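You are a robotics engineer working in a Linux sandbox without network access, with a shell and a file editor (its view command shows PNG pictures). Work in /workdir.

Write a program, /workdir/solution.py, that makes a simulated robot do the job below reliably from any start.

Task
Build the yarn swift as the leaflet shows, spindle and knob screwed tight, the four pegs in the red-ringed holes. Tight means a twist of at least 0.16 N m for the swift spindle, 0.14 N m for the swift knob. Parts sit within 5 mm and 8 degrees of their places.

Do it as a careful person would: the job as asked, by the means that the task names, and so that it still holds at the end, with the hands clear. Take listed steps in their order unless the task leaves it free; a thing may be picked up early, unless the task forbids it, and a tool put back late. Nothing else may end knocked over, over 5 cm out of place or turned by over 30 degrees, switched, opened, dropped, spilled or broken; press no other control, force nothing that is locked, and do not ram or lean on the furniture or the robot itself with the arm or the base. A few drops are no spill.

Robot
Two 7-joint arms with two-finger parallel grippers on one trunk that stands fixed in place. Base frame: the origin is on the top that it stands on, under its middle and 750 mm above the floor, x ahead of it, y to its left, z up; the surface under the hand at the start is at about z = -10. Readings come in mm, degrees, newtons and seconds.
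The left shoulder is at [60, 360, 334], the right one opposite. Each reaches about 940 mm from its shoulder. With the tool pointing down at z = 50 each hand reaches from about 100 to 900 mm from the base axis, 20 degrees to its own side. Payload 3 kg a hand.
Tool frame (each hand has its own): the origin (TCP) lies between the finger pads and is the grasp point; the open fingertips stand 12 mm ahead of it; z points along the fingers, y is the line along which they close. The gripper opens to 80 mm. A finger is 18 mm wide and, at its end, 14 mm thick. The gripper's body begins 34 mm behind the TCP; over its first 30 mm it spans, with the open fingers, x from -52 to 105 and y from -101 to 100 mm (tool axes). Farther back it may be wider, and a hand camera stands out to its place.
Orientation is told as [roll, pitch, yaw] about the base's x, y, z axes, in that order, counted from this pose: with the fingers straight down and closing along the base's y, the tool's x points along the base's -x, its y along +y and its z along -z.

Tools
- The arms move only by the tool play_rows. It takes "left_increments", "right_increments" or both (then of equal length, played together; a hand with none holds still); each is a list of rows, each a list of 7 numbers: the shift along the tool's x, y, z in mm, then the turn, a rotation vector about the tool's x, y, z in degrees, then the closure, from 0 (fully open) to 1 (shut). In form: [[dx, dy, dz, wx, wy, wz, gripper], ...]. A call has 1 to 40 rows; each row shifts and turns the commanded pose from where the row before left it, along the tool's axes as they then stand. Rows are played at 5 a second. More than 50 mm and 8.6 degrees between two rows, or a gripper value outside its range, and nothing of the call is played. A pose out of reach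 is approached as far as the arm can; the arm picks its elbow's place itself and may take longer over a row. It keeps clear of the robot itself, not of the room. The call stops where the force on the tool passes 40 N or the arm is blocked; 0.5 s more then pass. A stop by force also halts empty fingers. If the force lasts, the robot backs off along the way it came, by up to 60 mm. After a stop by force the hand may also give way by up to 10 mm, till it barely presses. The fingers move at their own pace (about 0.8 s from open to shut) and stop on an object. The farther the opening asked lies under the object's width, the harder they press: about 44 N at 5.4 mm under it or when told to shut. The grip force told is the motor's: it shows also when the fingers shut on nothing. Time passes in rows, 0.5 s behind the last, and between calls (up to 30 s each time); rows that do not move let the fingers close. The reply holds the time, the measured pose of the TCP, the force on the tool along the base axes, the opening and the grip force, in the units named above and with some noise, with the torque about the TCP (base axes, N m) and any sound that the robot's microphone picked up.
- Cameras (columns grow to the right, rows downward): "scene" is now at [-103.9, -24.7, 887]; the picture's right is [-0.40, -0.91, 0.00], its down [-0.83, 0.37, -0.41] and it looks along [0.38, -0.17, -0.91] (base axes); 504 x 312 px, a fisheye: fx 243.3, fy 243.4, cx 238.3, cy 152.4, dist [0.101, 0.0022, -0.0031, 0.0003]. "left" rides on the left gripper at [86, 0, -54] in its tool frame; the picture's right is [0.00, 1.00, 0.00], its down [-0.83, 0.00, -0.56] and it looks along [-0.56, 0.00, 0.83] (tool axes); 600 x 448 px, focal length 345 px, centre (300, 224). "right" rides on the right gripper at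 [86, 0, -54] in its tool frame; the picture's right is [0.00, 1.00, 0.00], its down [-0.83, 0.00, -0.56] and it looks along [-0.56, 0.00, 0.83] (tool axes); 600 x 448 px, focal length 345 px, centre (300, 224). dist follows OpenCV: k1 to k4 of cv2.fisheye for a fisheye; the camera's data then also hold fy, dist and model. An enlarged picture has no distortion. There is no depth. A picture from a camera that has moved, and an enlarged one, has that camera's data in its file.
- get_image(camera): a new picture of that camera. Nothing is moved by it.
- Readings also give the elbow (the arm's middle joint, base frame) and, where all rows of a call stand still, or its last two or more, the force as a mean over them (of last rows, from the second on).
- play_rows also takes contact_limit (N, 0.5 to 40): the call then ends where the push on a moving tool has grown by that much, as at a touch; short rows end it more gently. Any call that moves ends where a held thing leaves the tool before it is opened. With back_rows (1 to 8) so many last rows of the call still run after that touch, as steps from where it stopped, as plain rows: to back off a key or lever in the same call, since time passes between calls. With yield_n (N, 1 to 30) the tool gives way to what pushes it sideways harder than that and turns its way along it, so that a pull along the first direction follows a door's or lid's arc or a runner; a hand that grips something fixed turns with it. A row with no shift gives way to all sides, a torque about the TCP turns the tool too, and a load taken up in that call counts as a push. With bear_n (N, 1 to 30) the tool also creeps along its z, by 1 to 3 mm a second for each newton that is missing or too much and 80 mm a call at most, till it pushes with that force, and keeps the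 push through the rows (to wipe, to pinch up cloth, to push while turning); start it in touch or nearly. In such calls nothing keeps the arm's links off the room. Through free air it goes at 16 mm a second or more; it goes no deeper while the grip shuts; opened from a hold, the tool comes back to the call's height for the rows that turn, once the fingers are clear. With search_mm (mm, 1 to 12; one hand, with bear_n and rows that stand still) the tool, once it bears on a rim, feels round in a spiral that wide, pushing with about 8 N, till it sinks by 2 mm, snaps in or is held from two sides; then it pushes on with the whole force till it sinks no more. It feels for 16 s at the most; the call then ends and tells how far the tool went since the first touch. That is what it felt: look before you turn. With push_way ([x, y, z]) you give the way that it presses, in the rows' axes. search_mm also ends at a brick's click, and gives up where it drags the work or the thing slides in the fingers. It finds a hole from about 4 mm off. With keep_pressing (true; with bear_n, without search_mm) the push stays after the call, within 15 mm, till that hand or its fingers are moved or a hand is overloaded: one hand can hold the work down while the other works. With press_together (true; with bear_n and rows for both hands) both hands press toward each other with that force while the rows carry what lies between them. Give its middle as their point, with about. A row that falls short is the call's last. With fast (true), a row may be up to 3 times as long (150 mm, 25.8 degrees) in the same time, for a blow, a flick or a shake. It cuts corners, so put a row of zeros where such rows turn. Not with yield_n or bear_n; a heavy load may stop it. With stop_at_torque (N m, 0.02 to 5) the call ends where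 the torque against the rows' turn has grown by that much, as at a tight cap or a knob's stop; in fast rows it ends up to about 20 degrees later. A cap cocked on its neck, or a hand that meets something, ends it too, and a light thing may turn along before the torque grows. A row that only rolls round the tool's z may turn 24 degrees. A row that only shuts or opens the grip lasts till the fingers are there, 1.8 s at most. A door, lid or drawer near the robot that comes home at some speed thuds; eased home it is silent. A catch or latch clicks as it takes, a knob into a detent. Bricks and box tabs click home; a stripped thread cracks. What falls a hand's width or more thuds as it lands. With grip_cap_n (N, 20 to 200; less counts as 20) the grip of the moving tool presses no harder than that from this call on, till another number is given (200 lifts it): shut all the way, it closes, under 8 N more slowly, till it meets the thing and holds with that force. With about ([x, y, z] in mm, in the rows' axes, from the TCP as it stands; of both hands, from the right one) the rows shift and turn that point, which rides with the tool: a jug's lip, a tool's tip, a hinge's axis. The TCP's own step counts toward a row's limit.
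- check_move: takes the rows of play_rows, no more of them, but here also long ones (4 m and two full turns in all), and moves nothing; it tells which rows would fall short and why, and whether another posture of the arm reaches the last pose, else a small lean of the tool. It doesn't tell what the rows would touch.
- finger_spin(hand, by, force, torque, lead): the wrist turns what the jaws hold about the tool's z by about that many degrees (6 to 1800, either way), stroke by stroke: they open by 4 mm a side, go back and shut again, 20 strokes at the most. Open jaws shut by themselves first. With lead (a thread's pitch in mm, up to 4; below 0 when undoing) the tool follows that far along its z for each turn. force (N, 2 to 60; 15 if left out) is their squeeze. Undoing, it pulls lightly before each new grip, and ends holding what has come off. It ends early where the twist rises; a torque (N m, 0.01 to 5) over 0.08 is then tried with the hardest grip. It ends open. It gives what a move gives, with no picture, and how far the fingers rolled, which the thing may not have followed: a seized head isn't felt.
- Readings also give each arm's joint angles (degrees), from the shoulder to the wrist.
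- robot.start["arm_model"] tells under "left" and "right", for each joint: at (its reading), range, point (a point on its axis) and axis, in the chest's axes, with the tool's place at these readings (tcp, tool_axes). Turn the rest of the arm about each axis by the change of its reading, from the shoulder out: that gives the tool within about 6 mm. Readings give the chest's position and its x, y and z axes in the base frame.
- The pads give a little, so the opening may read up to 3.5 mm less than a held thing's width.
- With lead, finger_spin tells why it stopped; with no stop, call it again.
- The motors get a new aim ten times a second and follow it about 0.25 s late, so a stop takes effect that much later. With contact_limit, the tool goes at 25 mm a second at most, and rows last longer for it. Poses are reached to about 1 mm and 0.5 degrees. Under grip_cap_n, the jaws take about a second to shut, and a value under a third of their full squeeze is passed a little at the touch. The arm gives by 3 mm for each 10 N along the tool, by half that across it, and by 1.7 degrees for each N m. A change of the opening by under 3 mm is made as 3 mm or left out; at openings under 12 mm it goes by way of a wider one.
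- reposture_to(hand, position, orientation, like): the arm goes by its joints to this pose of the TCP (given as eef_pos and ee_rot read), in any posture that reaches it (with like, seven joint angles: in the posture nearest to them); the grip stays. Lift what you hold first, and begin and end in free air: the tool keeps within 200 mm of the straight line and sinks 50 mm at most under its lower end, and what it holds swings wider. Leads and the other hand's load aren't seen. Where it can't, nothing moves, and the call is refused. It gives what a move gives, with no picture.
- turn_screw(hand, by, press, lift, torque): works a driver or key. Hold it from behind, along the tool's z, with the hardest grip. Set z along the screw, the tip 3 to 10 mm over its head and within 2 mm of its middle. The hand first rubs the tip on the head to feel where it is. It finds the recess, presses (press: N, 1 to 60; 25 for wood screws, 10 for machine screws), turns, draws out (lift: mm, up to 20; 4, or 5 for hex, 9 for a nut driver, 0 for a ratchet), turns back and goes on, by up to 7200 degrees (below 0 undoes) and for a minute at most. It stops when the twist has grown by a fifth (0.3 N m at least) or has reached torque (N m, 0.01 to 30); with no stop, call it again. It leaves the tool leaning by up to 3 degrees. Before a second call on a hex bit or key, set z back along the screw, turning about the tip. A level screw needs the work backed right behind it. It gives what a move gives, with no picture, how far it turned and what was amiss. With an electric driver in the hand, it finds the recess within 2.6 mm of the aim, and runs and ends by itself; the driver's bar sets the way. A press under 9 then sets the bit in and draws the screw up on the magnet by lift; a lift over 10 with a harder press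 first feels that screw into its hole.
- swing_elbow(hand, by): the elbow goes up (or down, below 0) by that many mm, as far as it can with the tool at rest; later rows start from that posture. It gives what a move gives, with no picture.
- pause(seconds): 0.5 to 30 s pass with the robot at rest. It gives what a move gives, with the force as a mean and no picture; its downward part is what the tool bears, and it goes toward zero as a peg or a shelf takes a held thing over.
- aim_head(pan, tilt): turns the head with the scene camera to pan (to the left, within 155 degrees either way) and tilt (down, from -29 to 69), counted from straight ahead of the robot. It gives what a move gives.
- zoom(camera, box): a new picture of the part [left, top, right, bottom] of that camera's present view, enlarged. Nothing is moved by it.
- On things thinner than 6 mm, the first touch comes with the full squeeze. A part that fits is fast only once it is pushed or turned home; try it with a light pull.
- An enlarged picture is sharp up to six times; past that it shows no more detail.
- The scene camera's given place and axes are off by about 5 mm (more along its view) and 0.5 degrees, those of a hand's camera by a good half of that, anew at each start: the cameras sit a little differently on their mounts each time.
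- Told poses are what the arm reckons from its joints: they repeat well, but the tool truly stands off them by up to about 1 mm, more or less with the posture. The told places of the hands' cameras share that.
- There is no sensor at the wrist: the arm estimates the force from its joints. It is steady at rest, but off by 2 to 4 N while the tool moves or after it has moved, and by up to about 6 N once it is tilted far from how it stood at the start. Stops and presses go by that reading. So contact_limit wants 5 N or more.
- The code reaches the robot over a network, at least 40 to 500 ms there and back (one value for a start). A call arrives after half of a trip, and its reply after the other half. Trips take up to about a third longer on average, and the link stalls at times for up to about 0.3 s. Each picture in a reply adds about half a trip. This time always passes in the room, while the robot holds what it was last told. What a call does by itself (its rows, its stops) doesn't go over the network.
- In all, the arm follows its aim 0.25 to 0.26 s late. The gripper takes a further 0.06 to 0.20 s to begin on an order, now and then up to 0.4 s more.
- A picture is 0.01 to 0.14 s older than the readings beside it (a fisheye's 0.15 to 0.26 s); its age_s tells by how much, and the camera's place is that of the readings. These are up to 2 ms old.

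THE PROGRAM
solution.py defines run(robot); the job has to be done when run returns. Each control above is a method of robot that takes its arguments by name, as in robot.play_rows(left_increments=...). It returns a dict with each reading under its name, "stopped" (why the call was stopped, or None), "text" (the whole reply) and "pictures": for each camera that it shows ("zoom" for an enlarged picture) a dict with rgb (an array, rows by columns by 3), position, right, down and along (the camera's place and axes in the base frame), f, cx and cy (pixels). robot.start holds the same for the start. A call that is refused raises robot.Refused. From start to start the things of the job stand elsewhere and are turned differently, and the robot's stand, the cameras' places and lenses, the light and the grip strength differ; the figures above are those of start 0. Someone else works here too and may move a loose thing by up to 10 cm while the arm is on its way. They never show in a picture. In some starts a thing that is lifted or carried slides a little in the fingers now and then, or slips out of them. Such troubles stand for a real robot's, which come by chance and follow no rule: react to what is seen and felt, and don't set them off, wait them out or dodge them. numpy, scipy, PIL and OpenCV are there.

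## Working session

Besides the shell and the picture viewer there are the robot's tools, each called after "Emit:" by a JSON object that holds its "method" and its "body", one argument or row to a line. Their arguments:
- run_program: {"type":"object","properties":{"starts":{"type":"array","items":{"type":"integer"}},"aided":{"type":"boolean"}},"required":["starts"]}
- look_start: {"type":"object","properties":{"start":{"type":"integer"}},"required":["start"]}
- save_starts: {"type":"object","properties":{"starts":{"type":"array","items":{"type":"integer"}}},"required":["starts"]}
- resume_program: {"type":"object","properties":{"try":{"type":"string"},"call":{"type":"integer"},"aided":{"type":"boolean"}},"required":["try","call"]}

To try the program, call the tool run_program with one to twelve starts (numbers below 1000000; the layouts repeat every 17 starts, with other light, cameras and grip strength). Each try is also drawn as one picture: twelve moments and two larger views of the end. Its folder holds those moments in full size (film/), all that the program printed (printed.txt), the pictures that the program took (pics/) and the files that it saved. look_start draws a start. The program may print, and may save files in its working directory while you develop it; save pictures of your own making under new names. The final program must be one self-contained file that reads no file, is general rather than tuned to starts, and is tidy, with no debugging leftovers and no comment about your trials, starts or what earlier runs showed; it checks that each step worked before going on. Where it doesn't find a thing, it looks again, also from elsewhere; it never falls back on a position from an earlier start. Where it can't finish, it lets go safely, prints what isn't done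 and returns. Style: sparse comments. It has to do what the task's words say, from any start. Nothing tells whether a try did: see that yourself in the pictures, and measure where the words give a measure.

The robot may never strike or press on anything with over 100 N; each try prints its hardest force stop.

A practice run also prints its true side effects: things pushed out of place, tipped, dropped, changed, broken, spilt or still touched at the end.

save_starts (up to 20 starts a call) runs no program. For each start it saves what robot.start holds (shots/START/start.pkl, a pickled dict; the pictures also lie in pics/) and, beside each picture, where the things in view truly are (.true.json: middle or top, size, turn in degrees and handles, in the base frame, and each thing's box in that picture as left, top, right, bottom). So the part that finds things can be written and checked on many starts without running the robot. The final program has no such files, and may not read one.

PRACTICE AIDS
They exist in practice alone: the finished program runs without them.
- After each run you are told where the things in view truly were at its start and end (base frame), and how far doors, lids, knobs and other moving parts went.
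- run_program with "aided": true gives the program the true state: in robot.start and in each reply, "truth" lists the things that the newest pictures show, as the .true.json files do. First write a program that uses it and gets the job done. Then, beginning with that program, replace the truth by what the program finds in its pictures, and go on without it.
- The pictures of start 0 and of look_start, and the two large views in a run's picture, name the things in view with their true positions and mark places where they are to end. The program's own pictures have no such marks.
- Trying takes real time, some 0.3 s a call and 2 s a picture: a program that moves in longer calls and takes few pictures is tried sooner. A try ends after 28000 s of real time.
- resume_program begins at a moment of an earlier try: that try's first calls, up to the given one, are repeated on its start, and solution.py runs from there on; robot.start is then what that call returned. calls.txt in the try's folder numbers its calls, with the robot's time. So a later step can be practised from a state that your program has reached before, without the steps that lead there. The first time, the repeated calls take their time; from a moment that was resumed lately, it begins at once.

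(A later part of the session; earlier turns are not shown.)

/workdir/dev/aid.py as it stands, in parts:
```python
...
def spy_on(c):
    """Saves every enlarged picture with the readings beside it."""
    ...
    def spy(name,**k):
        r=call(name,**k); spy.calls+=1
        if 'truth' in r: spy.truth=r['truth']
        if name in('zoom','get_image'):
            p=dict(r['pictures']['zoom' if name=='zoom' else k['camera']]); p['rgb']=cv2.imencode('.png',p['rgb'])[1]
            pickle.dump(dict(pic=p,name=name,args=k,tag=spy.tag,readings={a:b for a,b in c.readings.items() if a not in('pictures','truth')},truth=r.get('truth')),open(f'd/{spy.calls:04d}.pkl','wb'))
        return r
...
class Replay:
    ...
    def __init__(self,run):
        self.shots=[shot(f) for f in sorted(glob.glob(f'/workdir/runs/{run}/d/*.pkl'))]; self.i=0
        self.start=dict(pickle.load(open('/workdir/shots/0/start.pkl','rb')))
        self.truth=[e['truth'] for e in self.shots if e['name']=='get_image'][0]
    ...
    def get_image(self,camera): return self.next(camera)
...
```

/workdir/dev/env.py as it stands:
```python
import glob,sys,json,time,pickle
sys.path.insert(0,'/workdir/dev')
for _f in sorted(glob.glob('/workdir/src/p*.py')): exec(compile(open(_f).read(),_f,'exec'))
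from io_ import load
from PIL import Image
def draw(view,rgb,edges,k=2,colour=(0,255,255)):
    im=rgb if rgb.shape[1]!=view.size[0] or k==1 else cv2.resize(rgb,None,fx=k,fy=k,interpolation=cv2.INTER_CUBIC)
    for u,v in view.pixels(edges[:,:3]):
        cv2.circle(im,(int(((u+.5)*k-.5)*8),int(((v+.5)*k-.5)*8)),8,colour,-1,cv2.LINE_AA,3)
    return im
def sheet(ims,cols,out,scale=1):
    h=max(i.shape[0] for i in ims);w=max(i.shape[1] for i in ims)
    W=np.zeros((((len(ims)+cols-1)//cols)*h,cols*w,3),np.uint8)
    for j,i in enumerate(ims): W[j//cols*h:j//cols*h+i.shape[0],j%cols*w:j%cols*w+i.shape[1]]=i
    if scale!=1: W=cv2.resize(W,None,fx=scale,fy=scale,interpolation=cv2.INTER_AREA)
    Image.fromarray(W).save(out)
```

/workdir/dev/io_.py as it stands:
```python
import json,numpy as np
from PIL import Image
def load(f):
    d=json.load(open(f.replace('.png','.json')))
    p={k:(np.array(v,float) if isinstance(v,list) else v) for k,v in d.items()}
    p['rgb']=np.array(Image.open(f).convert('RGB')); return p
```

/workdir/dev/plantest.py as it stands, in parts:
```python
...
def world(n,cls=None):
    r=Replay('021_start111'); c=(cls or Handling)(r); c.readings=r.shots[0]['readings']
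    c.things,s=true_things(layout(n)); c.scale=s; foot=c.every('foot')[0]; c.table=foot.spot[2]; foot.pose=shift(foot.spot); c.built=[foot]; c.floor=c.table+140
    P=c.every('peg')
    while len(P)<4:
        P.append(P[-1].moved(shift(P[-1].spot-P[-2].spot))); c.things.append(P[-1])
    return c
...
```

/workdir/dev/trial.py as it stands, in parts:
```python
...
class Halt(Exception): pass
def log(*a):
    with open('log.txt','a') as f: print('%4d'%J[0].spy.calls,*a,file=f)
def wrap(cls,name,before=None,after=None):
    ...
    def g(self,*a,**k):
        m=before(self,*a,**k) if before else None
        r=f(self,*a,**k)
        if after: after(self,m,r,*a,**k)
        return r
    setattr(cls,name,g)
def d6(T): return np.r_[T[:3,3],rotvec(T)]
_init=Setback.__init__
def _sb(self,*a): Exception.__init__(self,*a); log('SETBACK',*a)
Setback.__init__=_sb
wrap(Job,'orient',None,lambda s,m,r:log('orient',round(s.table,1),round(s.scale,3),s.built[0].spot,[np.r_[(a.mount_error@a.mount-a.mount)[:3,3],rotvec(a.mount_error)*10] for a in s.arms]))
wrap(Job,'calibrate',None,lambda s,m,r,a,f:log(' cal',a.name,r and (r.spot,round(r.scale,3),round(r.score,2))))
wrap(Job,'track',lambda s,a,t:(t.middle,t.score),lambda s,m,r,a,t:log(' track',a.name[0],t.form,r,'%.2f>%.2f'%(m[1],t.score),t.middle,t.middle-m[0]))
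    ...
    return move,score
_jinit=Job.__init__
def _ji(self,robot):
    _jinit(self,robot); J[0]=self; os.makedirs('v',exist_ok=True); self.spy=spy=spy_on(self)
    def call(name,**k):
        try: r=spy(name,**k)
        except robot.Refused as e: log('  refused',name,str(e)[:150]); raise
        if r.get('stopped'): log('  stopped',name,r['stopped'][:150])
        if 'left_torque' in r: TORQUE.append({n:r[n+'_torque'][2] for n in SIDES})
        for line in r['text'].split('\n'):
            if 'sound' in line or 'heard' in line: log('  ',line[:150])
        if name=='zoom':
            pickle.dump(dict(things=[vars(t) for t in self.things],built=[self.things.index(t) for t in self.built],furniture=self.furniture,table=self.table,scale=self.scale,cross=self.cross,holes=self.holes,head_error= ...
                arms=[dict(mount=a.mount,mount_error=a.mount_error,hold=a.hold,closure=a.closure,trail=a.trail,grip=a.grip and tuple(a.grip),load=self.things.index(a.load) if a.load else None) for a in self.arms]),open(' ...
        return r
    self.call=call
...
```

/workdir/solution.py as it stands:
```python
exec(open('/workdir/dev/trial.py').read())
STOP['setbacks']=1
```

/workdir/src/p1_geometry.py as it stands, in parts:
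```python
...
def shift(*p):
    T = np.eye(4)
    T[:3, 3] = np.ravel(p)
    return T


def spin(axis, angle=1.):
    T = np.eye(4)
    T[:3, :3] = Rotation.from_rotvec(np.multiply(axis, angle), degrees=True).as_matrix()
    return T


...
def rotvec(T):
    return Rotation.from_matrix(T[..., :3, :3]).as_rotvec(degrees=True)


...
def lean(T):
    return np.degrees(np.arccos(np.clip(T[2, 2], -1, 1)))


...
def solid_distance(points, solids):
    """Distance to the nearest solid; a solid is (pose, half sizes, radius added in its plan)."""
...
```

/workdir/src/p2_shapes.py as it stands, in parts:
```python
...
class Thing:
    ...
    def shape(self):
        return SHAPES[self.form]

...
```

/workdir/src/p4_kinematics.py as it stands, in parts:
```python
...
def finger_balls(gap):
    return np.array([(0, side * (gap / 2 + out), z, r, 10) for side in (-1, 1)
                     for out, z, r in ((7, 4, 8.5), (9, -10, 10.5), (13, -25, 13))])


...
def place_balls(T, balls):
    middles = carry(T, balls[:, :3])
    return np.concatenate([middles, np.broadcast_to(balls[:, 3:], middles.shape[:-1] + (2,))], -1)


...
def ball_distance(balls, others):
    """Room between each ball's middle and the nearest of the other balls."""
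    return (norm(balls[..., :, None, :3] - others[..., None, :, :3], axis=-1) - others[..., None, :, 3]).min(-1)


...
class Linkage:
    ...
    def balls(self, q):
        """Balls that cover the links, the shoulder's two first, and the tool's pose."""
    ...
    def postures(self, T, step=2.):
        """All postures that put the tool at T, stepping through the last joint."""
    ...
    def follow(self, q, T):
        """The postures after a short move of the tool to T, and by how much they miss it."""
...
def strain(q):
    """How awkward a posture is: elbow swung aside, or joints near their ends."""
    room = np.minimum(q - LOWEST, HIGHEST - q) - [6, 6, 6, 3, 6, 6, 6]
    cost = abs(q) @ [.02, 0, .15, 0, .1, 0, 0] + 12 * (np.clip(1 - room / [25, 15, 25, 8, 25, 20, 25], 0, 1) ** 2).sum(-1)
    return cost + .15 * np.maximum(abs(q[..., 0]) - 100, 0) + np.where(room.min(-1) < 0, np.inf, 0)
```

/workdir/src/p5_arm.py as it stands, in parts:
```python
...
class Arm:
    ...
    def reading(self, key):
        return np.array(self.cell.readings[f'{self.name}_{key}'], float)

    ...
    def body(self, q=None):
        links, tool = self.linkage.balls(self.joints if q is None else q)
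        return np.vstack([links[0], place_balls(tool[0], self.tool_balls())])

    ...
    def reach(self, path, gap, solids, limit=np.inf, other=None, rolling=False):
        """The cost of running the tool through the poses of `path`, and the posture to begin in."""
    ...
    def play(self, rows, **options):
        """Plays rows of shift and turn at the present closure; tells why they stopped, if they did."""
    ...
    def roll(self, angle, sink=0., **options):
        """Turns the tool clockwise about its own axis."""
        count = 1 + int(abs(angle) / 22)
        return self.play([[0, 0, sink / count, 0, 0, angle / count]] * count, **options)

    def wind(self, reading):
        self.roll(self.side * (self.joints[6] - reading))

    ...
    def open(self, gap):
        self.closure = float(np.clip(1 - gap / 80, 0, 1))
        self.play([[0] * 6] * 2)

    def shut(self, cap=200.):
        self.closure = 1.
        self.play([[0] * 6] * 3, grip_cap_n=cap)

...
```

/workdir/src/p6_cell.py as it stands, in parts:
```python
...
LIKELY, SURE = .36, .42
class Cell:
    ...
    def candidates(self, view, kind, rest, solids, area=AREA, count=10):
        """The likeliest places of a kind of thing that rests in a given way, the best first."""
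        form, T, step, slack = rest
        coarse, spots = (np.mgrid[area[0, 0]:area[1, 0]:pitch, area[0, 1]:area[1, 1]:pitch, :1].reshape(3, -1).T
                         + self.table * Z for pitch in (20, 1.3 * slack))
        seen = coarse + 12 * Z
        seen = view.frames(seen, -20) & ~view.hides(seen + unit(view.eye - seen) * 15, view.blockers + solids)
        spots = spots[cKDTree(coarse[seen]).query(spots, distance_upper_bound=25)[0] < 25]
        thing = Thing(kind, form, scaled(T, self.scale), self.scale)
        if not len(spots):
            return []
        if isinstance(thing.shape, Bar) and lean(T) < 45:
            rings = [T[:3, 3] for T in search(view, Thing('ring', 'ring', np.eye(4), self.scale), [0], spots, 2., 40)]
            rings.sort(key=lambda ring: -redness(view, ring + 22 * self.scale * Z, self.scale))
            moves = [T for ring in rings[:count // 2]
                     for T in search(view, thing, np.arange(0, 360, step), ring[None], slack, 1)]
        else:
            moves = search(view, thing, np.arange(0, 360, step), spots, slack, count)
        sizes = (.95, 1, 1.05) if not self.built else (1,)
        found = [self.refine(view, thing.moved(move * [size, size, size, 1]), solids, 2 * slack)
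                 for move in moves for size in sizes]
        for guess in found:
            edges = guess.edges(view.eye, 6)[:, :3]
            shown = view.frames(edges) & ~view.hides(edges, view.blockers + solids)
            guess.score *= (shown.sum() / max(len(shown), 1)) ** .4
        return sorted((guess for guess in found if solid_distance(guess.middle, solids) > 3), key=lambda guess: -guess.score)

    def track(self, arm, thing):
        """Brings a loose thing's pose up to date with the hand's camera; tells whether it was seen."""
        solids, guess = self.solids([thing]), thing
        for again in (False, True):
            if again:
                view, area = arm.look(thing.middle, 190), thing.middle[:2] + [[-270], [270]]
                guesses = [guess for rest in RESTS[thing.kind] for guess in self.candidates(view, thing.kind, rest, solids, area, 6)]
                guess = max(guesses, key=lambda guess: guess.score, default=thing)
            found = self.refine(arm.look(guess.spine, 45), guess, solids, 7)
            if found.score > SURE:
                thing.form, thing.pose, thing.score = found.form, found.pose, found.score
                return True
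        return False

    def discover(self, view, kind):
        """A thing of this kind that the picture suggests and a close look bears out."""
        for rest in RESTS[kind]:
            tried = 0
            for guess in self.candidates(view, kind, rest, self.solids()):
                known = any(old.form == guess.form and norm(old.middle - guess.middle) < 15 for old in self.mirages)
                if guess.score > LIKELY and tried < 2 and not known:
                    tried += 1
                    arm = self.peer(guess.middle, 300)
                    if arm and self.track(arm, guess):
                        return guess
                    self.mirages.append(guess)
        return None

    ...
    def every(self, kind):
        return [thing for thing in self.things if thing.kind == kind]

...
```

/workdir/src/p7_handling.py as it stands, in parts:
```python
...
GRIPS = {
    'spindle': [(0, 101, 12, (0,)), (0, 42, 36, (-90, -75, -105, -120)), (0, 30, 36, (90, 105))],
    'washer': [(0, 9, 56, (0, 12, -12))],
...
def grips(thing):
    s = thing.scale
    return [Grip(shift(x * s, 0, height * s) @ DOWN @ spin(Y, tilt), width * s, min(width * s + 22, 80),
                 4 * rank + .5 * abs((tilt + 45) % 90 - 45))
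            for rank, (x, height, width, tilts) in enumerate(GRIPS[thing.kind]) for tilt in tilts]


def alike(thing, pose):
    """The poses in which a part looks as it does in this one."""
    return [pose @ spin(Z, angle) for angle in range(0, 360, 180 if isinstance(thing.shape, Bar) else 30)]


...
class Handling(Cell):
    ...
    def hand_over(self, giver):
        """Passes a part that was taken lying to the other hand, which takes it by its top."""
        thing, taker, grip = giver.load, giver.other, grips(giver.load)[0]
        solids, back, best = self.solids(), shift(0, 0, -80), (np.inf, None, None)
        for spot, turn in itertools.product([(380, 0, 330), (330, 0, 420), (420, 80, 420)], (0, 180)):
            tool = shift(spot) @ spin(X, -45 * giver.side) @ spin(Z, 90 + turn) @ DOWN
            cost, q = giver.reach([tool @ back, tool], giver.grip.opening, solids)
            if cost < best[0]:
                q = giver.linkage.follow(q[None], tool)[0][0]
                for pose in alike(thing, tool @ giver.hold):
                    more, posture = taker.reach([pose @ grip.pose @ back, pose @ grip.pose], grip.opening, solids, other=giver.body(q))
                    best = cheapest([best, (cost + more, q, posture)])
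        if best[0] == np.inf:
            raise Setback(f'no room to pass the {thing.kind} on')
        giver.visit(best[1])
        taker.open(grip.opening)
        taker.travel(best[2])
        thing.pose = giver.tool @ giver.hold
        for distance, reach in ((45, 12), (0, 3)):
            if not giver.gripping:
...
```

```bash
cd /workdir && cat >> dev/aid.py <<'E'

def snapshot(self):
    return dict(things=[dict(vars(t)) for t in self.things],built=[self.things.index(t) for t in self.built],
        plain={k:v for k,v in vars(self).items() if k not in('robot','readings','things','built','arms','spy','call','mirages')},
        readings={a:b for a,b in self.readings.items() if a not in('pictures','truth')},
        arms=[dict(mount=a.mount,mount_error=a.mount_error,hold=a.hold,closure=a.closure,trail=a.trail,grip=a.grip and tuple(a.grip),load=self.things.index(a.load) if a.load else None) for a in self.arms])
def restore(job,S):
    job.things=[]
    for d in S['things']:
        t=Thing.__new__(Thing); vars(t).update(d); job.things.append(t)
    job.built=[job.things[i] for i in S['built']]; vars(job).update(S['plain'])
    for a,d in zip(job.arms,S['arms']):
        vars(a).update(d); a.grip=d['grip'] and Grip(*d['grip']); a.load=None if d['load'] is None else job.things[d['load']]
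def state_at(run,call):
    """The job's state as the given call returned and just before the next one."""
    return pickle.load(open(glob.glob(f'/workdir/runs/{run}*/s/{call:04d}.pkl')[0],'rb'))
class Dead:
    class Refused(Exception): pass
    start=None
def offline(run,call):
    Dead.start=dict(pickle.load(open('/workdir/shots/0/start.pkl','rb')))
    job=Job(Dead()); S=state_at(run,call); restore(job,S); job.readings=S['readings']; return job
E
python - <<'E'
s=open('/workdir/dev/trial.py').read()
a=s.index("        if name=='zoom':\n"); b=s.index("        return r\n    self.call=call")
s=s[:a]+s[b:]
s=s.replace("        try: r=spy(name,**k)\n","        keep(self)\n        try: r=spy(name,**k)\n")
s=s.replace("_jinit=Job.__init__","def keep(job): pickle.dump(snapshot(job),open('s/%04d.pkl'%job.spy.calls,'wb'))\nRESUME=[]\n_jinit=Job.__init__")
s=s.replace("    _jinit(self,robot); J[0]=self; os.makedirs('v',exist_ok=True); self.spy=spy=spy_on(self)\n",
"""    if RESUME:
        pics={n:robot.get_image(camera=n)['pictures'][n] for n in SIDES}
        robot.start=dict(robot.pause(seconds=.5),pictures=pics)
    _jinit(self,robot); J[0]=self; os.makedirs('v',exist_ok=True); os.makedirs('s',exist_ok=True); self.spy=spy=spy_on(self)
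    if RESUME: restore(self,state_at(*RESUME)); spy.calls=RESUME[1]+3
""")
s=s.replace("def _sb(self,*a): Exception.__init__(self,*a); log('SETBACK',*a)","def _sb(self,*a): Exception.__init__(self,*a); log('SETBACK',*a); keep(J[0])")
s=s.replace("(r.spot,round(r.scale,3),round(r.score,2))","'%s %.3f %.2f'%(r.spot,r.scale,r.score)")
open('/workdir/dev/trial.py','w').write(s)
E
head -3 runs/025_start115/calls.txt | cut -c1-200; tail -3 runs/025_start115/calls.txt | cut -c1-200; cat dev/plantest.py
```

```text
1 1.2 s play_rows
2 2.7 s play_rows
3 4.4 s reposture_to
136 213.2 s play_rows
137 214.7 s play_rows
138 217.4 s play_rows
exec(open('/workdir/dev/env.py').read()); exec(open('/workdir/dev/aid.py').read())
def world(n,cls=None):
    r=Replay('021_start111'); c=(cls or Handling)(r); c.readings=r.shots[0]['readings']
    c.things,s=true_things(layout(n)); c.scale=s; foot=c.every('foot')[0]; c.table=foot.spot[2]; foot.pose=shift(foot.spot); c.built=[foot]; c.floor=c.table+140
    P=c.every('peg')
    while len(P)<4:
        P.append(P[-1].moved(shift(P[-1].spot-P[-2].spot))); c.things.append(P[-1])
    return c
if __name__=='__main__':
  for n in map(int,sys.argv[1:]):
    c=world(n); foot=c.built[0]; s=c.scale; t=time.time()
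    def show(th,seats):
        o=c.pickup(th,seats)
        return ('%s%.0f/%d'%(o.arm.name[0].upper(),o.cost,[g.cost==o.grip.cost and np.allclose(g.pose,o.grip.pose) for g in grips(th)].index(True))).replace('/0','') if o.arm else 'NONE'
    out=[]
    for kind,h in (('spindle',60),('washer',141.3)):
        th=c.every(kind)[0]; seat=shift(foot.at(0,0,h)); out.append(show(th,seat)); th.pose=seat; th.form=kind; c.built.append(th)
    print(n,foot.spot[:2],*out,end='')
    old=[(t_,t_.pose,t_.form) for t_ in c.things]
    for yaw in (0,30,60):
        out=[]
        for kind,h,a in (('dark arm',145.3,0),('pale arm',145.3,90),('knob',169.3,0)):
            th=c.every(kind)[0]; seat=shift(foot.at(0,0,h))@spin(Z,yaw+a); out.append(show(th,seat)); th.pose=seat
        for k,th in enumerate(c.every('peg')):
            seat=shift(foot.at(0,0,151.3))@spin(Z,yaw+90*k)@shift(140*s,0,0); out.append(show(th,seat)); th.pose=seat; th.form='peg'
        print(' |',*out,end='' if yaw<60 else ' %.0fs\n'%(time.time()-t))
        for t_,p,f in old: t_.pose=p; t_.form=f
```

```bash
cd /workdir && cat > /tmp/h.py <<'E'
__name__='x'
exec(open('/workdir/dev/plantest.py').read())
np.set_printoptions(precision=1,suppress=True,linewidth=200)
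c=world(13)
th=c.every('spindle')[0]
for giver in c.arms:
  for g in grips(th)[1:]:
    giver.load,giver.hold,giver.grip=th,inv(g.pose),g
    c.readings[giver.name+'_finger_gap']=33
    taker,grip=giver.other,grips(th)[0]
    solids,back=c.solids(),shift(0,0,-80)
    out=[]
    for spot, turn in itertools.product([(380, 0, 330), (330, 0, 420), (420, 80, 420)], (0, 180)):
        tool = shift(spot) @ spin(X, -45 * giver.side) @ spin(Z, 90 + turn) @ DOWN
        cost, q = giver.reach([tool @ back, tool], giver.grip.opening, solids)
        m=[np.inf]
        if cost<np.inf:
            q = giver.linkage.follow(q[None], tool)[0][0]
            m=[taker.reach([pose @ grip.pose @ back, pose @ grip.pose], grip.opening, solids, other=giver.body(q))[0] for pose in alike(th, tool @ giver.hold)]
        out.append('%.0f/%.0f'%(cost,min(m)))
    pose=np.eye(4); gb=place_balls(g.pose,np.vstack([HAND_BALLS,finger_balls(33)]))
    tb=place_balls(grip.pose,np.vstack([HAND_BALLS,finger_balls(grip.opening)]))
    print(giver.name,rotvec(DOWN@g.pose),out,(ball_distance(tb,gb)-tb[:,3]).min())
    giver.load=None
E
python /tmp/h.py
```

```text
left [  0. -90.   0.] ['8/inf', '8/inf', '11/inf', '6/inf', '6/inf', '6/inf'] 33.121809241573324
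left [  0. -75.   0.] ['8/inf', '8/inf', '11/inf', '6/inf', '6/inf', '6/inf'] 13.337209280639499
left [  -0. -105.   -0.] ['8/inf', '8/inf', '11/inf', '6/inf', '6/inf', '6/inf'] 33.23206828167253
left [  -0. -120.   -0.] ['8/inf', '8/inf', '11/inf', '6/inf', '6/inf', '6/inf'] 32.24053581182898
left [ 0. 90.  0.] ['8/inf', '8/inf', '11/inf', '6/inf', '6/inf', '6/inf'] 3.290481276052418
left [  0. 105.   0.] ['8/inf', '8/inf', '11/inf', '6/inf', '6/inf', '6/inf'] 29.40418379002803
right [  0. -90.   0.] ['8/inf', '8/inf', '6/inf', '11/inf', '6/inf', '11/inf'] 33.121809241573324
right [  0. -75.   0.] ['8/inf', '8/inf', '6/inf', '11/inf', '6/inf', '11/inf'] 13.337209280639499
right [  -0. -105.   -0.] ['8/inf', '8/inf', '6/inf', '11/inf', '6/inf', '11/inf'] 33.23206828167253
right [  -0. -120.   -0.] ['8/inf', '8/inf', '6/inf', '11/inf', '6/inf', '11/inf'] 32.24053581182898
right [ 0. 90.  0.] ['8/inf', '8/inf', '6/inf', '11/inf', '6/inf', '11/inf'] 3.290481276052418
right [  0. 105.   0.] ['8/inf', '8/inf', '6/inf', '11/inf', '6/inf', '11/inf'] 29.40418379002803
```

```bash
cd /workdir && python - <<'E'
s=open('src/p7_handling.py').read()
s=s.replace("""                for pose in alike(thing, tool @ giver.hold):
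                    more, posture = taker.reach([pose @ grip.pose @ back, pose @ grip.pose], grip.opening, solids, other=giver.body(q))
""","""                body = giver.body(q)[:-len(thing.balls())]
                for pose in alike(thing, tool @ giver.hold):
                    more, posture = taker.reach([pose @ grip.pose @ back, pose @ grip.pose], grip.opening, solids, other=body)
""")
open('src/p7_handling.py','w').write(s)
E
sed -i 's/other=giver.body(q))/other=giver.body(q)[:-6])/' /tmp/h.py; python /tmp/h.py
```

```text
left [  0. -90.   0.] ['8/inf', '8/6', '11/14', '6/5', '6/inf', '6/6'] 33.121809241573324
left [  0. -75.   0.] ['8/inf', '8/4', '11/16', '6/4', '6/inf', '6/4'] 13.337209280639499
left [  -0. -105.   -0.] ['8/inf', '8/9', '11/21', '6/8', '6/inf', '6/9'] 33.23206828167253
left [  -0. -120.   -0.] ['8/inf', '8/11', '11/inf', '6/12', '6/inf', '6/13'] 32.24053581182898
left [ 0. 90.  0.] ['8/inf', '8/inf', '11/inf', '6/inf', '6/inf', '6/inf'] 3.290481276052418
left [  0. 105.   0.] ['8/9', '8/inf', '11/8', '6/23', '6/9', '6/inf'] 29.40418379002803
right [  0. -90.   0.] ['8/6', '8/inf', '6/5', '11/18', '6/6', '11/17'] 33.121809241573324
right [  0. -75.   0.] ['8/4', '8/inf', '6/4', '11/16', '6/4', '11/18'] 13.337209280639499
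right [  -0. -105.   -0.] ['8/9', '8/inf', '6/8', '11/inf', '6/7', '11/19'] 33.23206828167253
right [  -0. -120.   -0.] ['8/11', '8/inf', '6/12', '11/inf', '6/10', '11/24'] 32.24053581182898
right [ 0. 90.  0.] ['8/inf', '8/inf', '6/inf', '11/inf', '6/inf', '11/inf'] 3.290481276052418
right [  0. 105.   0.] ['8/inf', '8/9', '6/inf', '11/8', '6/inf', '11/7'] 29.40418379002803
```

Emit:
{"method": "run_program", "body": {
  "starts": [115],
  "aided": true
}}

```text
start 115: the program ran to its end; ended at 203 s after 132 calls; force stops 0; side effects: none; picture: runs/026_start115/film.png
truly, at the start (base frame, mm): limestone swift foot middle [387.0, 166.0, 26.0], turned -174.0 degrees; brass washer middle [400.0, 4.0, 17.0], turned -129.0 degrees; dark swift arm middle [443.0, 288.0, 3.0], turned -3.0 degrees; pale swift arm middle [467.0, 454.0, 3.0], turned 24.0 degrees; skein peg middle [338.0, -193.0, 52.0], turned -111.0 degrees; skein peg middle [322.0, -237.0, 52.0], turned -111.0 degrees; skein peg middle [305.0, -280.0, 52.0], turned -111.0 degrees; skein peg middle [289.0, -324.0, 52.0], turned -111.0 degrees; swift spindle middle [239.0, 91.0, 10.0], turned -132.0 degrees; swift knob middle [291.0, -112.0, 10.0], turned -115.0 degrees; leaflet middle [571.0, -220.0, 136.0], turned -90.0 degrees; washer block middle [400.0, 4.0, 8.0], turned -129.0 degrees; peg block middle [314.0, -259.0, 3.0], turned -111.0 degrees
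truly, at the end (base frame, mm): limestone swift foot middle [387.0, 166.0, 26.0], turned -174.0 degrees; brass washer middle [400.0, 4.0, 17.0], turned -129.0 degrees; dark swift arm middle [443.0, 288.0, 3.0], turned -3.0 degrees; pale swift arm middle [467.0, 454.0, 3.0], turned 24.0 degrees; skein peg middle [305.0, -280.0, 52.0], turned -111.0 degrees; skein peg middle [289.0, -324.0, 52.0], turned -111.0 degrees; swift spindle middle [153.0, 57.0, 10.0], turned 124.0 degrees; washer block middle [400.0, 4.0, 8.0], turned -129.0 degrees; peg block middle [314.0, -259.0, 3.0], turned -111.0 degrees
built 0 setbacks ['131 the spindle has moved', '132 the spindle cannot be reached']
```

```bash
cd /workdir && tail -8 runs/026_start115/log.txt; cat > /tmp/h.py <<'E'
exec(open('/workdir/dev/env.py').read()); exec(open('/workdir/dev/aid.py').read())
np.set_printoptions(precision=1,suppress=True,linewidth=200)
c=offline('026',132)
th=c.every('spindle')[0]; print(th.middle,th.pose[:3,2])
solids=c.solids([th])
for g in grips(th)[1:]:
  for pose in alike(th,th.pose):
    tool=pose@g.pose
    if abs(tool[2,1])>.15 or lean(tool@DOWN)>50: continue
    balls=place_balls(tool,np.vstack([HAND_BALLS,finger_balls(g.opening)]))
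    room=solid_distance(balls[:,:3],solids+KEEP_OUT)-balls[:,3]
    print(rotvec(DOWN@g.pose),tool[:3,2],tool[:3,3],'room',room.min().round(),room.argmin(),[ (a.reach([tool],g.opening,solids)[0], len(a.linkage.postures(tool)), strain(a.linkage.postures(tool)).min() if len(a.linkage.postures(tool)) else 0) for a in c.arms])
    b=place_balls(pose,th.balls()); print('   ',(solid_distance(b[:,:3]+np.linspace(0,170,6)[:,None,None]*Z,solids)-b[:,3]).min())
E
python /tmp/h.py
```

```text
 102  track l peg in block True 0.54>0.75 [ 306.1 -280.7   59.3] [ 3.1  0.4 -0.1]
 117  track r peg in block True 0.45>0.71 [ 322.2 -236.8   59.2] [29.5 98.2 -0.2]
 122  track r peg in block True 0.45>0.75 [ 338.9 -193.2   59.3] [ 46.3 141.8  -0.1]
 122 take spindle right cost 129 tilt 0 [  0.   0. 170.] [ 70.   1.  -1. 143.   0.  36.  22.]
 127  track r spindle True 0.78>0.77 [238.6  90.5   9.8] [ 0.2 -0.3 -0. ]
 131  track r spindle True 0.77>0.71 [421.8  82.6  10. ] [183.2  -7.9   0.2]
 131 SETBACK the spindle has moved
 132 SETBACK the spindle cannot be reached
[421.8  82.6  10. ] [1. 0. 0.]
[  0. -90.   0.] [ 0.  0. -1.] [402.7  82.3  10. ] room -27.0 26 [(inf, 121, np.float64(0.9663936306911514)), (inf, 69, np.float64(1.1700585279668843))]
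    -12.223380833507889
[  0. -75.   0.] [-0.3 -0.  -1. ] [402.7  82.3  10. ] room -26.0 26 [(inf, 74, np.float64(2.725628878977459)), (inf, 62, np.float64(2.8764493673434237))]
    -12.223380833507889
[  -0. -105.   -0.] [ 0.3  0.  -1. ] [402.7  82.3  10. ] room -27.0 26 [(inf, 251, np.float64(4.891225613015529)), (inf, 96, np.float64(4.80748139608229))]
    -12.223380833507889
[  -0. -120.   -0.] [ 0.5  0.  -0.9] [402.7  82.3  10. ] room -28.0 26 [(inf, 284, np.float64(15.115850849511908)), (inf, 187, np.float64(8.066229698882106))]
    -12.223380833507889
[ 0. 90.  0.] [ 0.  0. -1.] [391.5  82.2  10. ] room -28.0 23 [(inf, 131, np.float64(0.8385653817981343)), (inf, 70, np.float64(1.2341387629033935))]
    -12.223380833507889
[  0. 105.   0.] [ 0.3  0.  -1. ] [391.5  82.2  10. ] room -29.0 23 [(inf, 257, np.float64(5.163504064151355)), (inf, 106, np.float64(4.839073148913311))]
    -12.223380833507889
```

View /workdir/runs/026_start115/film.png

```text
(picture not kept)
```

```bash
cd /workdir && python - <<'E'
s=open('src/p6_cell.py').read()
s=s.replace("""            guess.score *= (shown.sum() / max(len(shown), 1)) ** .4
        return sorted((guess for guess in found if solid_distance(guess.middle, solids) > 3), key=lambda guess: -guess.score)
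""","""            free = solid_distance(guess.middle, solids) > 3 and (solid_distance(edges, solids) < -3).sum() < .1 * len(edges)
            guess.score *= free and shown.mean() ** .4
        return sorted((guess for guess in found if guess.score > LIKELY), key=lambda guess: -guess.score)
""")
s=s.replace("""                guess = max(guesses, key=lambda guess: guess.score, default=thing)
""","""                if not guesses:
                    break
                guess = max(guesses, key=lambda guess: guess.score)
""")
s=s.replace("if guess.score > LIKELY and tried < 2 and not known:","if tried < 2 and not known:")
open('src/p6_cell.py','w').write(s)
s=open('src/p7_handling.py').read()
s=s.replace("(0, 30, 36, (90, 105))","(0, 30, 36, (105, 120))")
open('src/p7_handling.py','w').write(s)
E
python - <<'E'
exec(open('/workdir/dev/env.py').read())
print(solid_distance(np.zeros((0,3)),FIXTURES))
E
echo "exec(open('/workdir/dev/trial.py').read())
STOP['setbacks']=2" > solution.py
```

```text
[]
```

Emit:
{"method": "run_program", "body": {
  "starts": [115,114],
  "aided": true
}}

```text
start 115: the program ran to its end; ended at 269 s after 177 calls; force stops 0; side effects: swift spindle is still touched; picture: runs/027_start115/film.png
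truly, at the start (base frame, mm): limestone swift foot middle [387.0, 166.0, 26.0], turned -174.0 degrees; brass washer middle [400.0, 4.0, 17.0], turned -129.0 degrees; dark swift arm middle [443.0, 288.0, 3.0], turned -3.0 degrees; pale swift arm middle [467.0, 454.0, 3.0], turned 24.0 degrees; skein peg middle [338.0, -193.0, 52.0], turned -111.0 degrees; skein peg middle [322.0, -237.0, 52.0], turned -111.0 degrees; skein peg middle [305.0, -280.0, 52.0], turned -111.0 degrees; skein peg middle [289.0, -324.0, 52.0], turned -111.0 degrees; swift spindle middle [239.0, 91.0, 10.0], turned -132.0 degrees; swift knob middle [291.0, -112.0, 10.0], turned -115.0 degrees; leaflet middle [571.0, -220.0, 136.0], turned -90.0 degrees; washer block middle [400.0, 4.0, 8.0], turned -129.0 degrees; peg block middle [314.0, -259.0, 3.0], turned -111.0 degrees
truly, at the end (base frame, mm): limestone swift foot middle [387.0, 166.0, 26.0], turned -174.0 degrees; brass washer middle [400.0, 4.0, 17.0], turned -129.0 degrees; dark swift arm middle [443.0, 288.0, 3.0], turned -3.0 degrees; pale swift arm middle [467.0, 454.0, 3.0], turned 24.0 degrees; skein peg middle [338.0, -193.0, 52.0], turned -111.0 degrees; skein peg middle [322.0, -237.0, 52.0], turned -111.0 degrees; skein peg middle [305.0, -280.0, 52.0], turned -111.0 degrees; skein peg middle [289.0, -324.0, 52.0], turned -111.0 degrees; swift spindle middle [330.0, 13.0, 433.0], turned -89.0 degrees; swift knob middle [291.0, -112.0, 10.0], turned -115.0 degrees; washer block middle [400.0, 4.0, 8.0], turned -129.0 degrees
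built 0 setbacks ['146 the spindle is not seen in the other hand', '165 the jaws missed the spindle', '177 the spindle is not seen in the other hand']

start 114: the program ran to its end; ended at 836 s after 584 calls; force stops 0; side effects: none; picture: runs/027_start114/film.png
truly, at the start (base frame, mm): limestone swift foot middle [311.0, 92.0, 28.0], turned -90.0 degrees; brass washer middle [360.0, -97.0, 18.0], turned -81.0 degrees; dark swift arm middle [322.0, 238.0, 3.0], turned -6.0 degrees; pale swift arm middle [544.0, 364.0, 3.0], turned 4.0 degrees; skein peg middle [239.0, -98.0, 56.0], turned -122.0 degrees; skein peg middle [211.0, -141.0, 56.0], turned -122.0 degrees; skein peg middle [184.0, -185.0, 56.0], turned -122.0 degrees; skein peg middle [156.0, -228.0, 56.0], turned -122.0 degrees; swift spindle middle [464.0, -187.0, 10.0], turned 93.0 degrees; swift knob middle [539.0, 60.0, 10.0], turned -107.0 degrees; leaflet middle [740.0, -191.0, 118.0], turned -91.0 degrees; washer block middle [360.0, -97.0, 8.0], turned -81.0 degrees
truly, at the end (base frame, mm): limestone swift foot middle [311.0, 92.0, 28.0], turned -92.0 degrees; brass washer middle [360.0, -97.0, 18.0], turned -81.0 degrees; dark swift arm middle [322.0, 238.0, 3.0], turned -6.0 degrees; pale swift arm middle [544.0, 364.0, 3.0], turned 4.0 degrees; skein peg middle [239.0, -98.0, 56.0], turned -122.0 degrees; skein peg middle [211.0, -141.0, 56.0], turned -122.0 degrees; skein peg middle [184.0, -185.0, 56.0], turned -122.0 degrees; skein peg middle [156.0, -228.0, 56.0], turned -122.0 degrees; swift spindle middle [311.0, 92.0, 113.0], turned 76.0 degrees; swift knob middle [539.0, 60.0, 10.0], turned -107.0 degrees
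built 0 setbacks ['498 the spindle did not get tight', '510 the spindle is gone', '584 no free way for the right arm']
```

```bash
cd /workdir; tail -14 runs/027_start115/log.txt; echo; cat runs/027_start114/log.txt; ls -l --time-style=full-iso runs/027_start11?/s/0001.pkl runs/027_start11?/log.txt; ls runs/027_start115/v | tail -6
```

```text
  99  track l peg in block True 0.61>0.76 [ 289.5 -324.2   59.3] [ 3.4  1.2 -0. ]
 102  track l peg in block True 0.54>0.76 [ 306.  -280.6   59.2] [ 2.8  0.4 -0.1]
 117  track r peg in block True 0.43>0.75 [ 338.7 -193.1   59.3] [ 44.6 148.7  -0.1]
 122  track r peg in block True 0.43>0.72 [ 322.  -236.9   59.1] [ 28.  105.   -0.2]
 122 take spindle right cost 128 tilt 0 [  0.   0. 170.] [ 70.   1.  -1. 143.   0.  36.  22.]
 127  track r spindle True 0.79>0.78 [238.5  90.9   9.8] [-0.   0.4 -0.1]
 129  track r spindle True 0.78>0.76 [238.5  90.8   9.9] [-0.  -0.   0.1]
 136  gap 32.8 of 33.6 28.0 [ 0.1 -1.7 -1.4]
 138 hand_over right
 146 SETBACK the spindle is not seen in the other hand
 146 hand_over right
 165 SETBACK the jaws missed the spindle
 167 hand_over right
 177 SETBACK the spindle is not seen in the other hand

  36  cal left [311.1  92.3  -7.7] 1.021 0.82
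  59  cal right [311.2  91.9  -7.9] 1.022 0.81
  59 orient -7.8 1.022 [311.2  91.9  -7.8] [array([-1.9, -1. ,  2.5, -0.4,  3.1,  2.8]), array([-0.1, -1.5,  4.1, -0.4,  2.9, -1.2])]
  82  track r spindle True 0.52>0.79 [ 463.6 -186.4   10.4] [ 1.8  1.4 -0.1]
  85  track r washer on block True 0.71>0.85 [359.  -97.2   6.3] [ 1.8  1.7 -0.1]
  91  track r dark arm False 0.49>0.49 [ 220.8 -674.5    7.5] [0. 0. 0.]
  95  track r dark arm False 0.48>0.48 [ 244.3 -674.1    7.5] [0. 0. 0.]
  99  track r dark arm False 0.59>0.59 [ 301.9 -467.7    3.4] [0. 0. 0.]
 103  track r dark arm False 0.55>0.55 [ 190.7 -679.2    3.4] [0. 0. 0.]
 108  track r dark arm True 0.72>0.83 [322.1 237.8   3.5] [ 1.2  0.  -0. ]
 116  track l pale arm True 0.68>0.88 [544.  364.6   3.7] [ 0.2 -1.7  0.2]
 119  track l knob True 0.60>0.66 [538.5  60.4  10.9] [-1.3 -0.8  0.3]
 123  track l peg in block True 0.74>0.77 [ 155.8 -228.    64.8] [-1.   1.2  0.1]
 126  track l peg in block True 0.73>0.69 [238.8 -99.   64.8] [-0.4  0.2  0.1]
 129  track l peg in block True 0.71>0.61 [ 211.7 -141.7   64.7] [ 0.   0.8 -0. ]
 132  track l peg in block True 0.70>0.69 [ 182.8 -183.3   64.7] [0.8 1.2 0. ]
 132 take spindle left cost 129 tilt 0 [  0.   0. 170.] [ 53.  29.  -1. 101.   0.  50. -35.]
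 136  track l spindle True 0.79>0.77 [ 463.7 -186.9   10.5] [ 0.1 -0.5  0.1]
 138  track l spindle True 0.77>0.80 [ 464.  -186.8   10.6] [0.3 0.1 0.1]
 145  gap 36.4 of 36.8 19.6 [-1.1  0.3  0.5]
 147 hand_over left
 163  gap 12.2 of 12.3 20.4 [-2.3 -1.6  0.8]
 168 insert spindle right cost 4 [  0.   0. 100.] [ 61.   0.   0. 131.  -0.  49. -59.]
 172  inspect spindle 0.73 [-0.  -0.3 -0.4  0.  -0.3  0. ] gap 12.2
 173  watch 0.74 [ 0.1  0.2 -0. ] 0.0
 175  inspect spindle 0.74 [-0.2 -0.  -0.1 -0.1  0.  -0. ] gap 12.2
 176  watch 0.77 [-0.3  0.1  0. ] 0.0
 182   stopped play_rows stopped in row 9 (right hand): the force on the tool changed by as much as was asked; the commanded pose now lies on the row's line, as far along as t
 182  lowered [0.5 0.3 9.8] [-1.4  1.2  0.2]
 248   stopped play_rows stopped in row 4 (right hand): the torque grew by the amount asked; the commanded pose is now the measured one
 267  tight False 13 0.083 20.3 36.0
 299  tight False 25 0.109 20.0 36.0
 330  tight False 24 0.107 20.2 36.0
 386  tight False 49 0.132 20.3 36.0
 441  tight False 48 0.123 20.3 36.0
 477  tight False 29 0.110 19.9 36.0
 497  tight False 13 0.028 20.1 36.0
 498 SETBACK the spindle did not get tight
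 501 take spindle left cost 4 tilt 0 [  0.   0. 170.] [ 46. -32.   1. 150.   1.  62. -21.]
 510  track l spindle False 0.74>0.74 [311.1  91.8 122.2] [0. 0. 0.]
 510 SETBACK the spindle is gone
 543  track l spindle False 0.41>0.41 [-76.3 720.4  10.5] [0. 0. 0.]
 547  track l spindle False 0.39>0.39 [-76.  674.2  10.6] [0. 0. 0.]
 564  track r spindle False 0.40>0.40 [  97.3 -664.7   10.6] [0. 0. 0.]
 584 SETBACK no free way for the right arm
-rw-r--r-- 1 agent agent 2979 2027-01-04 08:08:24.913366921 +0000 runs/027_start114/log.txt
-rw-r--r-- 1 agent agent 5738 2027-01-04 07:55:36.717546529 +0000 runs/027_start114/s/0001.pkl
-rw-r--r-- 1 agent agent 1439 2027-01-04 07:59:17.036094113 +0000 runs/027_start115/log.txt
-rw-r--r-- 1 agent agent 5730 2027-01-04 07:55:32.942617519 +0000 runs/027_start115/s/0001.pkl
0127.jpg
0129.jpg
0146.jpg
0156.jpg
0160.jpg
0177.jpg
```

```bash
cd /workdir && cat > solution.py <<'E'
exec(open('/workdir/dev/trial.py').read())
RESUME[:]=['027_start114',248]
def run(robot):
    j=Job(robot); a=j.arms[1]
    print([t for t in robot.get_image(camera='right')['truth'] if 'spindle' in t['name']])
    def tq(n,step):
        v=[]
        for i in range(n): a.roll(step); v.append(a.reading('torque')[2])
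        return '%.3f sd %.3f F %.1f gap %.1f'%(np.mean(v),np.std(v),a.reading('gripper_force'),a.gap)
    for cap in (200,60):
        a.open(50); a.wind(STROKE[-1][0]); print('free',tq(20,1))
        a.shut(cap); print(cap,a.reading('gripper_force')); a.play([[0]*6]*5); print(a.reading('gripper_force'))
        a.roll(30); print(tq(25,4)); print(tq(20,.5))
        print('pause',[j.call('pause',seconds=2)['right_torque'][2] for i in range(8)])
        print('still',[(a.play([[0]*6]*10),float(a.reading('torque')[2]))[1] for i in range(8)])
E
```

```text
(no output)
```

Emit:
{"method": "resume_program", "body": {
  "try": "027_start114",
  "call": 248,
  "aided": true
}}

```text
start 114: the program ran to its end; ended at 627 s after 176 calls; force stops 0; side effects: swift spindle is still touched; picture: runs/028_start114/film.png
truly, at the start (base frame, mm): limestone swift foot middle [311.0, 92.0, 28.0], turned -90.0 degrees; brass washer middle [360.0, -97.0, 18.0], turned -81.0 degrees; dark swift arm middle [322.0, 238.0, 3.0], turned -6.0 degrees; pale swift arm middle [544.0, 364.0, 3.0], turned 4.0 degrees; skein peg middle [239.0, -98.0, 56.0], turned -122.0 degrees; skein peg middle [211.0, -141.0, 56.0], turned -122.0 degrees; skein peg middle [184.0, -185.0, 56.0], turned -122.0 degrees; skein peg middle [156.0, -228.0, 56.0], turned -122.0 degrees; swift spindle middle [464.0, -187.0, 10.0], turned 93.0 degrees; swift knob middle [539.0, 60.0, 10.0], turned -107.0 degrees; leaflet middle [740.0, -191.0, 118.0], turned -91.0 degrees; washer block middle [360.0, -97.0, 8.0], turned -81.0 degrees
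truly, at the end (base frame, mm): limestone swift foot middle [311.0, 92.0, 28.0], turned -91.0 degrees; brass washer middle [360.0, -97.0, 18.0], turned -81.0 degrees; dark swift arm middle [322.0, 238.0, 3.0], turned -6.0 degrees; pale swift arm middle [544.0, 364.0, 3.0], turned 4.0 degrees; skein peg middle [239.0, -98.0, 56.0], turned -122.0 degrees; skein peg middle [211.0, -141.0, 56.0], turned -122.0 degrees; skein peg middle [184.0, -185.0, 56.0], turned -122.0 degrees; skein peg middle [156.0, -228.0, 56.0], turned -122.0 degrees; swift spindle middle [311.0, 92.0, 113.0], turned 78.0 degrees; swift knob middle [539.0, 60.0, 10.0], turned -107.0 degrees; washer block middle [360.0, -97.0, 8.0], turned -81.0 degrees; peg block middle [197.0, -163.0, 3.0], turned -122.0 degrees
[{'name': 'swift spindle', 'centre': [311.0, 92.0, 113.0], 'size': [37.0, 37.0, 128.0], 'yaw': 78.0, 'tilt': 0, 'foot_top_z': [49.0, 177.0]}]
free -0.061 sd 0.043 F 0.1 gap 50.0
200 19.7
19.4
0.170 sd 0.080 F 20.0 gap 36.0
0.189 sd 0.055 F 19.9 gap 36.0
pause [0.11, 0.1, 0.11, 0.07, 0.07, 0.07, 0.09, 0.07]
still [0.04, 0.04, 0.04, 0.04, 0.04, 0.03, 0.03, 0.02]
free -0.058 sd 0.053 F 0.0 gap 50.2
60 19.9
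19.3
0.150 sd 0.098 F 19.7 gap 36.0
0.202 sd 0.081 F 19.8 gap 36.0
pause [0.1, 0.09, 0.08, 0.06, 0.03, 0.02, 0.01, 0.01]
still [0.0, 0.0, -0.01, -0.03, -0.02, 0.0, 0.0, -0.03]
```

```bash
cd /workdir && cat > dev/sh.py <<'E'
"""sh.py RUN out cols scale calls... : sheet of overlays"""
import sys,glob,cv2,numpy as np
run=sys.argv[1]; cols=int(sys.argv[2]); k=float(sys.argv[3])
fs=[glob.glob(f'/workdir/runs/{run}*/v/{int(c):04d}.jpg')[0] for c in sys.argv[4:]]
ims=[cv2.resize(cv2.imread(f),None,fx=k,fy=k,interpolation=cv2.INTER_AREA) for f in fs]
for i,f in zip(ims,fs): cv2.putText(i,f[-8:-4],(3,14),0,.5,(255,255,255),1)
h=max(i.shape[0] for i in ims);w=max(i.shape[1] for i in ims)
W=np.zeros((((len(ims)+cols-1)//cols)*h,cols*w,3),np.uint8)
for j,i in enumerate(ims): W[j//cols*h:j//cols*h+i.shape[0],j%cols*w:j%cols*w+i.shape[1]]=i
cv2.imwrite('/tmp/s.png',W)
E
python dev/sh.py 027_start115 2 .7 146 156 160 177
```

```text
(no output)
```

View /tmp/s.png

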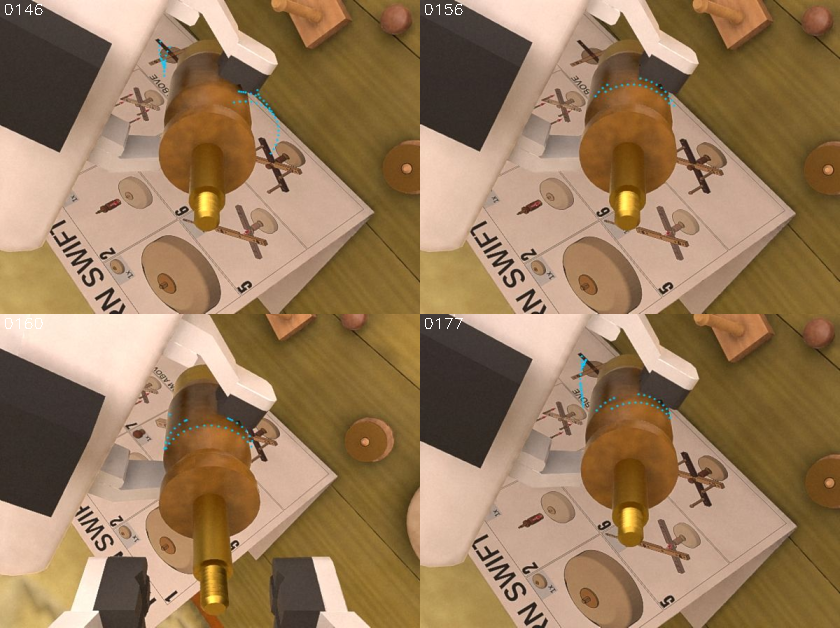

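```bash
cd /workdir && cat > solution.py <<'E'
exec(open('/workdir/dev/trial.py').read())
RESUME[:]=['027_start114',248]
def run(robot):
    j=Job(robot); a=j.arms[1]
    T=lambda: int(round(100*a.reading('torque')[2]))
    def tq(n,step): return ' '.join(str((a.roll(step),T())[1]) for i in range(n))
    a.open(50); a.wind(STROKE[-1][0])
    for step in (.1,.3,.6,2,2):
        a.shut(); a.roll(8); s=tq(10,step); a.open(46); print(step,s,'| open',T(),'|',tq(10,step))
    for i in range(6):
        a.shut(); t0=T(); a.roll(10); t1=T(); a.open(46); t2=T(); a.play([[0]*6]*10); print(t0,t1,t2,T())
E
```

```text
(no output)
```

Emit:
{"method": "resume_program", "body": {
  "try": "027_start114",
  "call": 248
}}

```text
start 114: the program ran to its end; ended at 562 s after 144 calls; force stops 0; side effects: none; picture: runs/029_start114/film.png
truly, at the start (base frame, mm): limestone swift foot middle [311.0, 92.0, 28.0], turned -90.0 degrees; brass washer middle [360.0, -97.0, 18.0], turned -81.0 degrees; dark swift arm middle [322.0, 238.0, 3.0], turned -6.0 degrees; pale swift arm middle [544.0, 364.0, 3.0], turned 4.0 degrees; skein peg middle [239.0, -98.0, 56.0], turned -122.0 degrees; skein peg middle [211.0, -141.0, 56.0], turned -122.0 degrees; skein peg middle [184.0, -185.0, 56.0], turned -122.0 degrees; skein peg middle [156.0, -228.0, 56.0], turned -122.0 degrees; swift spindle middle [464.0, -187.0, 10.0], turned 93.0 degrees; swift knob middle [539.0, 60.0, 10.0], turned -107.0 degrees; leaflet middle [740.0, -191.0, 118.0], turned -91.0 degrees; washer block middle [360.0, -97.0, 8.0], turned -81.0 degrees
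truly, at the end (base frame, mm): limestone swift foot middle [311.0, 92.0, 28.0], turned -90.0 degrees; brass washer middle [360.0, -97.0, 18.0], turned -81.0 degrees; dark swift arm middle [322.0, 238.0, 3.0], turned -6.0 degrees; pale swift arm middle [544.0, 364.0, 3.0], turned 4.0 degrees; skein peg middle [239.0, -98.0, 56.0], turned -122.0 degrees; skein peg middle [211.0, -141.0, 56.0], turned -122.0 degrees; skein peg middle [184.0, -185.0, 56.0], turned -122.0 degrees; skein peg middle [156.0, -228.0, 56.0], turned -122.0 degrees; swift spindle middle [311.0, 92.0, 113.0], turned 78.0 degrees; swift knob middle [539.0, 60.0, 10.0], turned -107.0 degrees; washer block middle [360.0, -97.0, 8.0], turned -81.0 degrees; peg block middle [197.0, -163.0, 3.0], turned -122.0 degrees
0.1 25 27 26 25 22 24 31 29 28 29 | open 1 | 2 2 3 -1 -2 -2 -1 0 -5 -3
0.3 9 12 11 5 3 1 3 5 2 0 | open -7 | -5 -2 -5 -8 -8 -4 -2 -2 -2 -4
0.6 19 20 22 13 15 16 16 15 -3 1 | open -6 | -14 -11 -16 -17 -12 -9 -10 -10 -5 -2
2 25 8 20 33 25 38 34 17 4 7 | open -12 | -8 0 -2 0 0 -2 0 1 -11 -12
2 23 18 18 11 9 7 17 26 30 18 | open -4 | -11 -7 -5 0 0 -2 0 -3 4 6
8 21 5 3
4 6 -8 -9
-9 7 -14 -13
-12 1 -10 -11
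-10 30 -2 -2
-4 3 1 3
```

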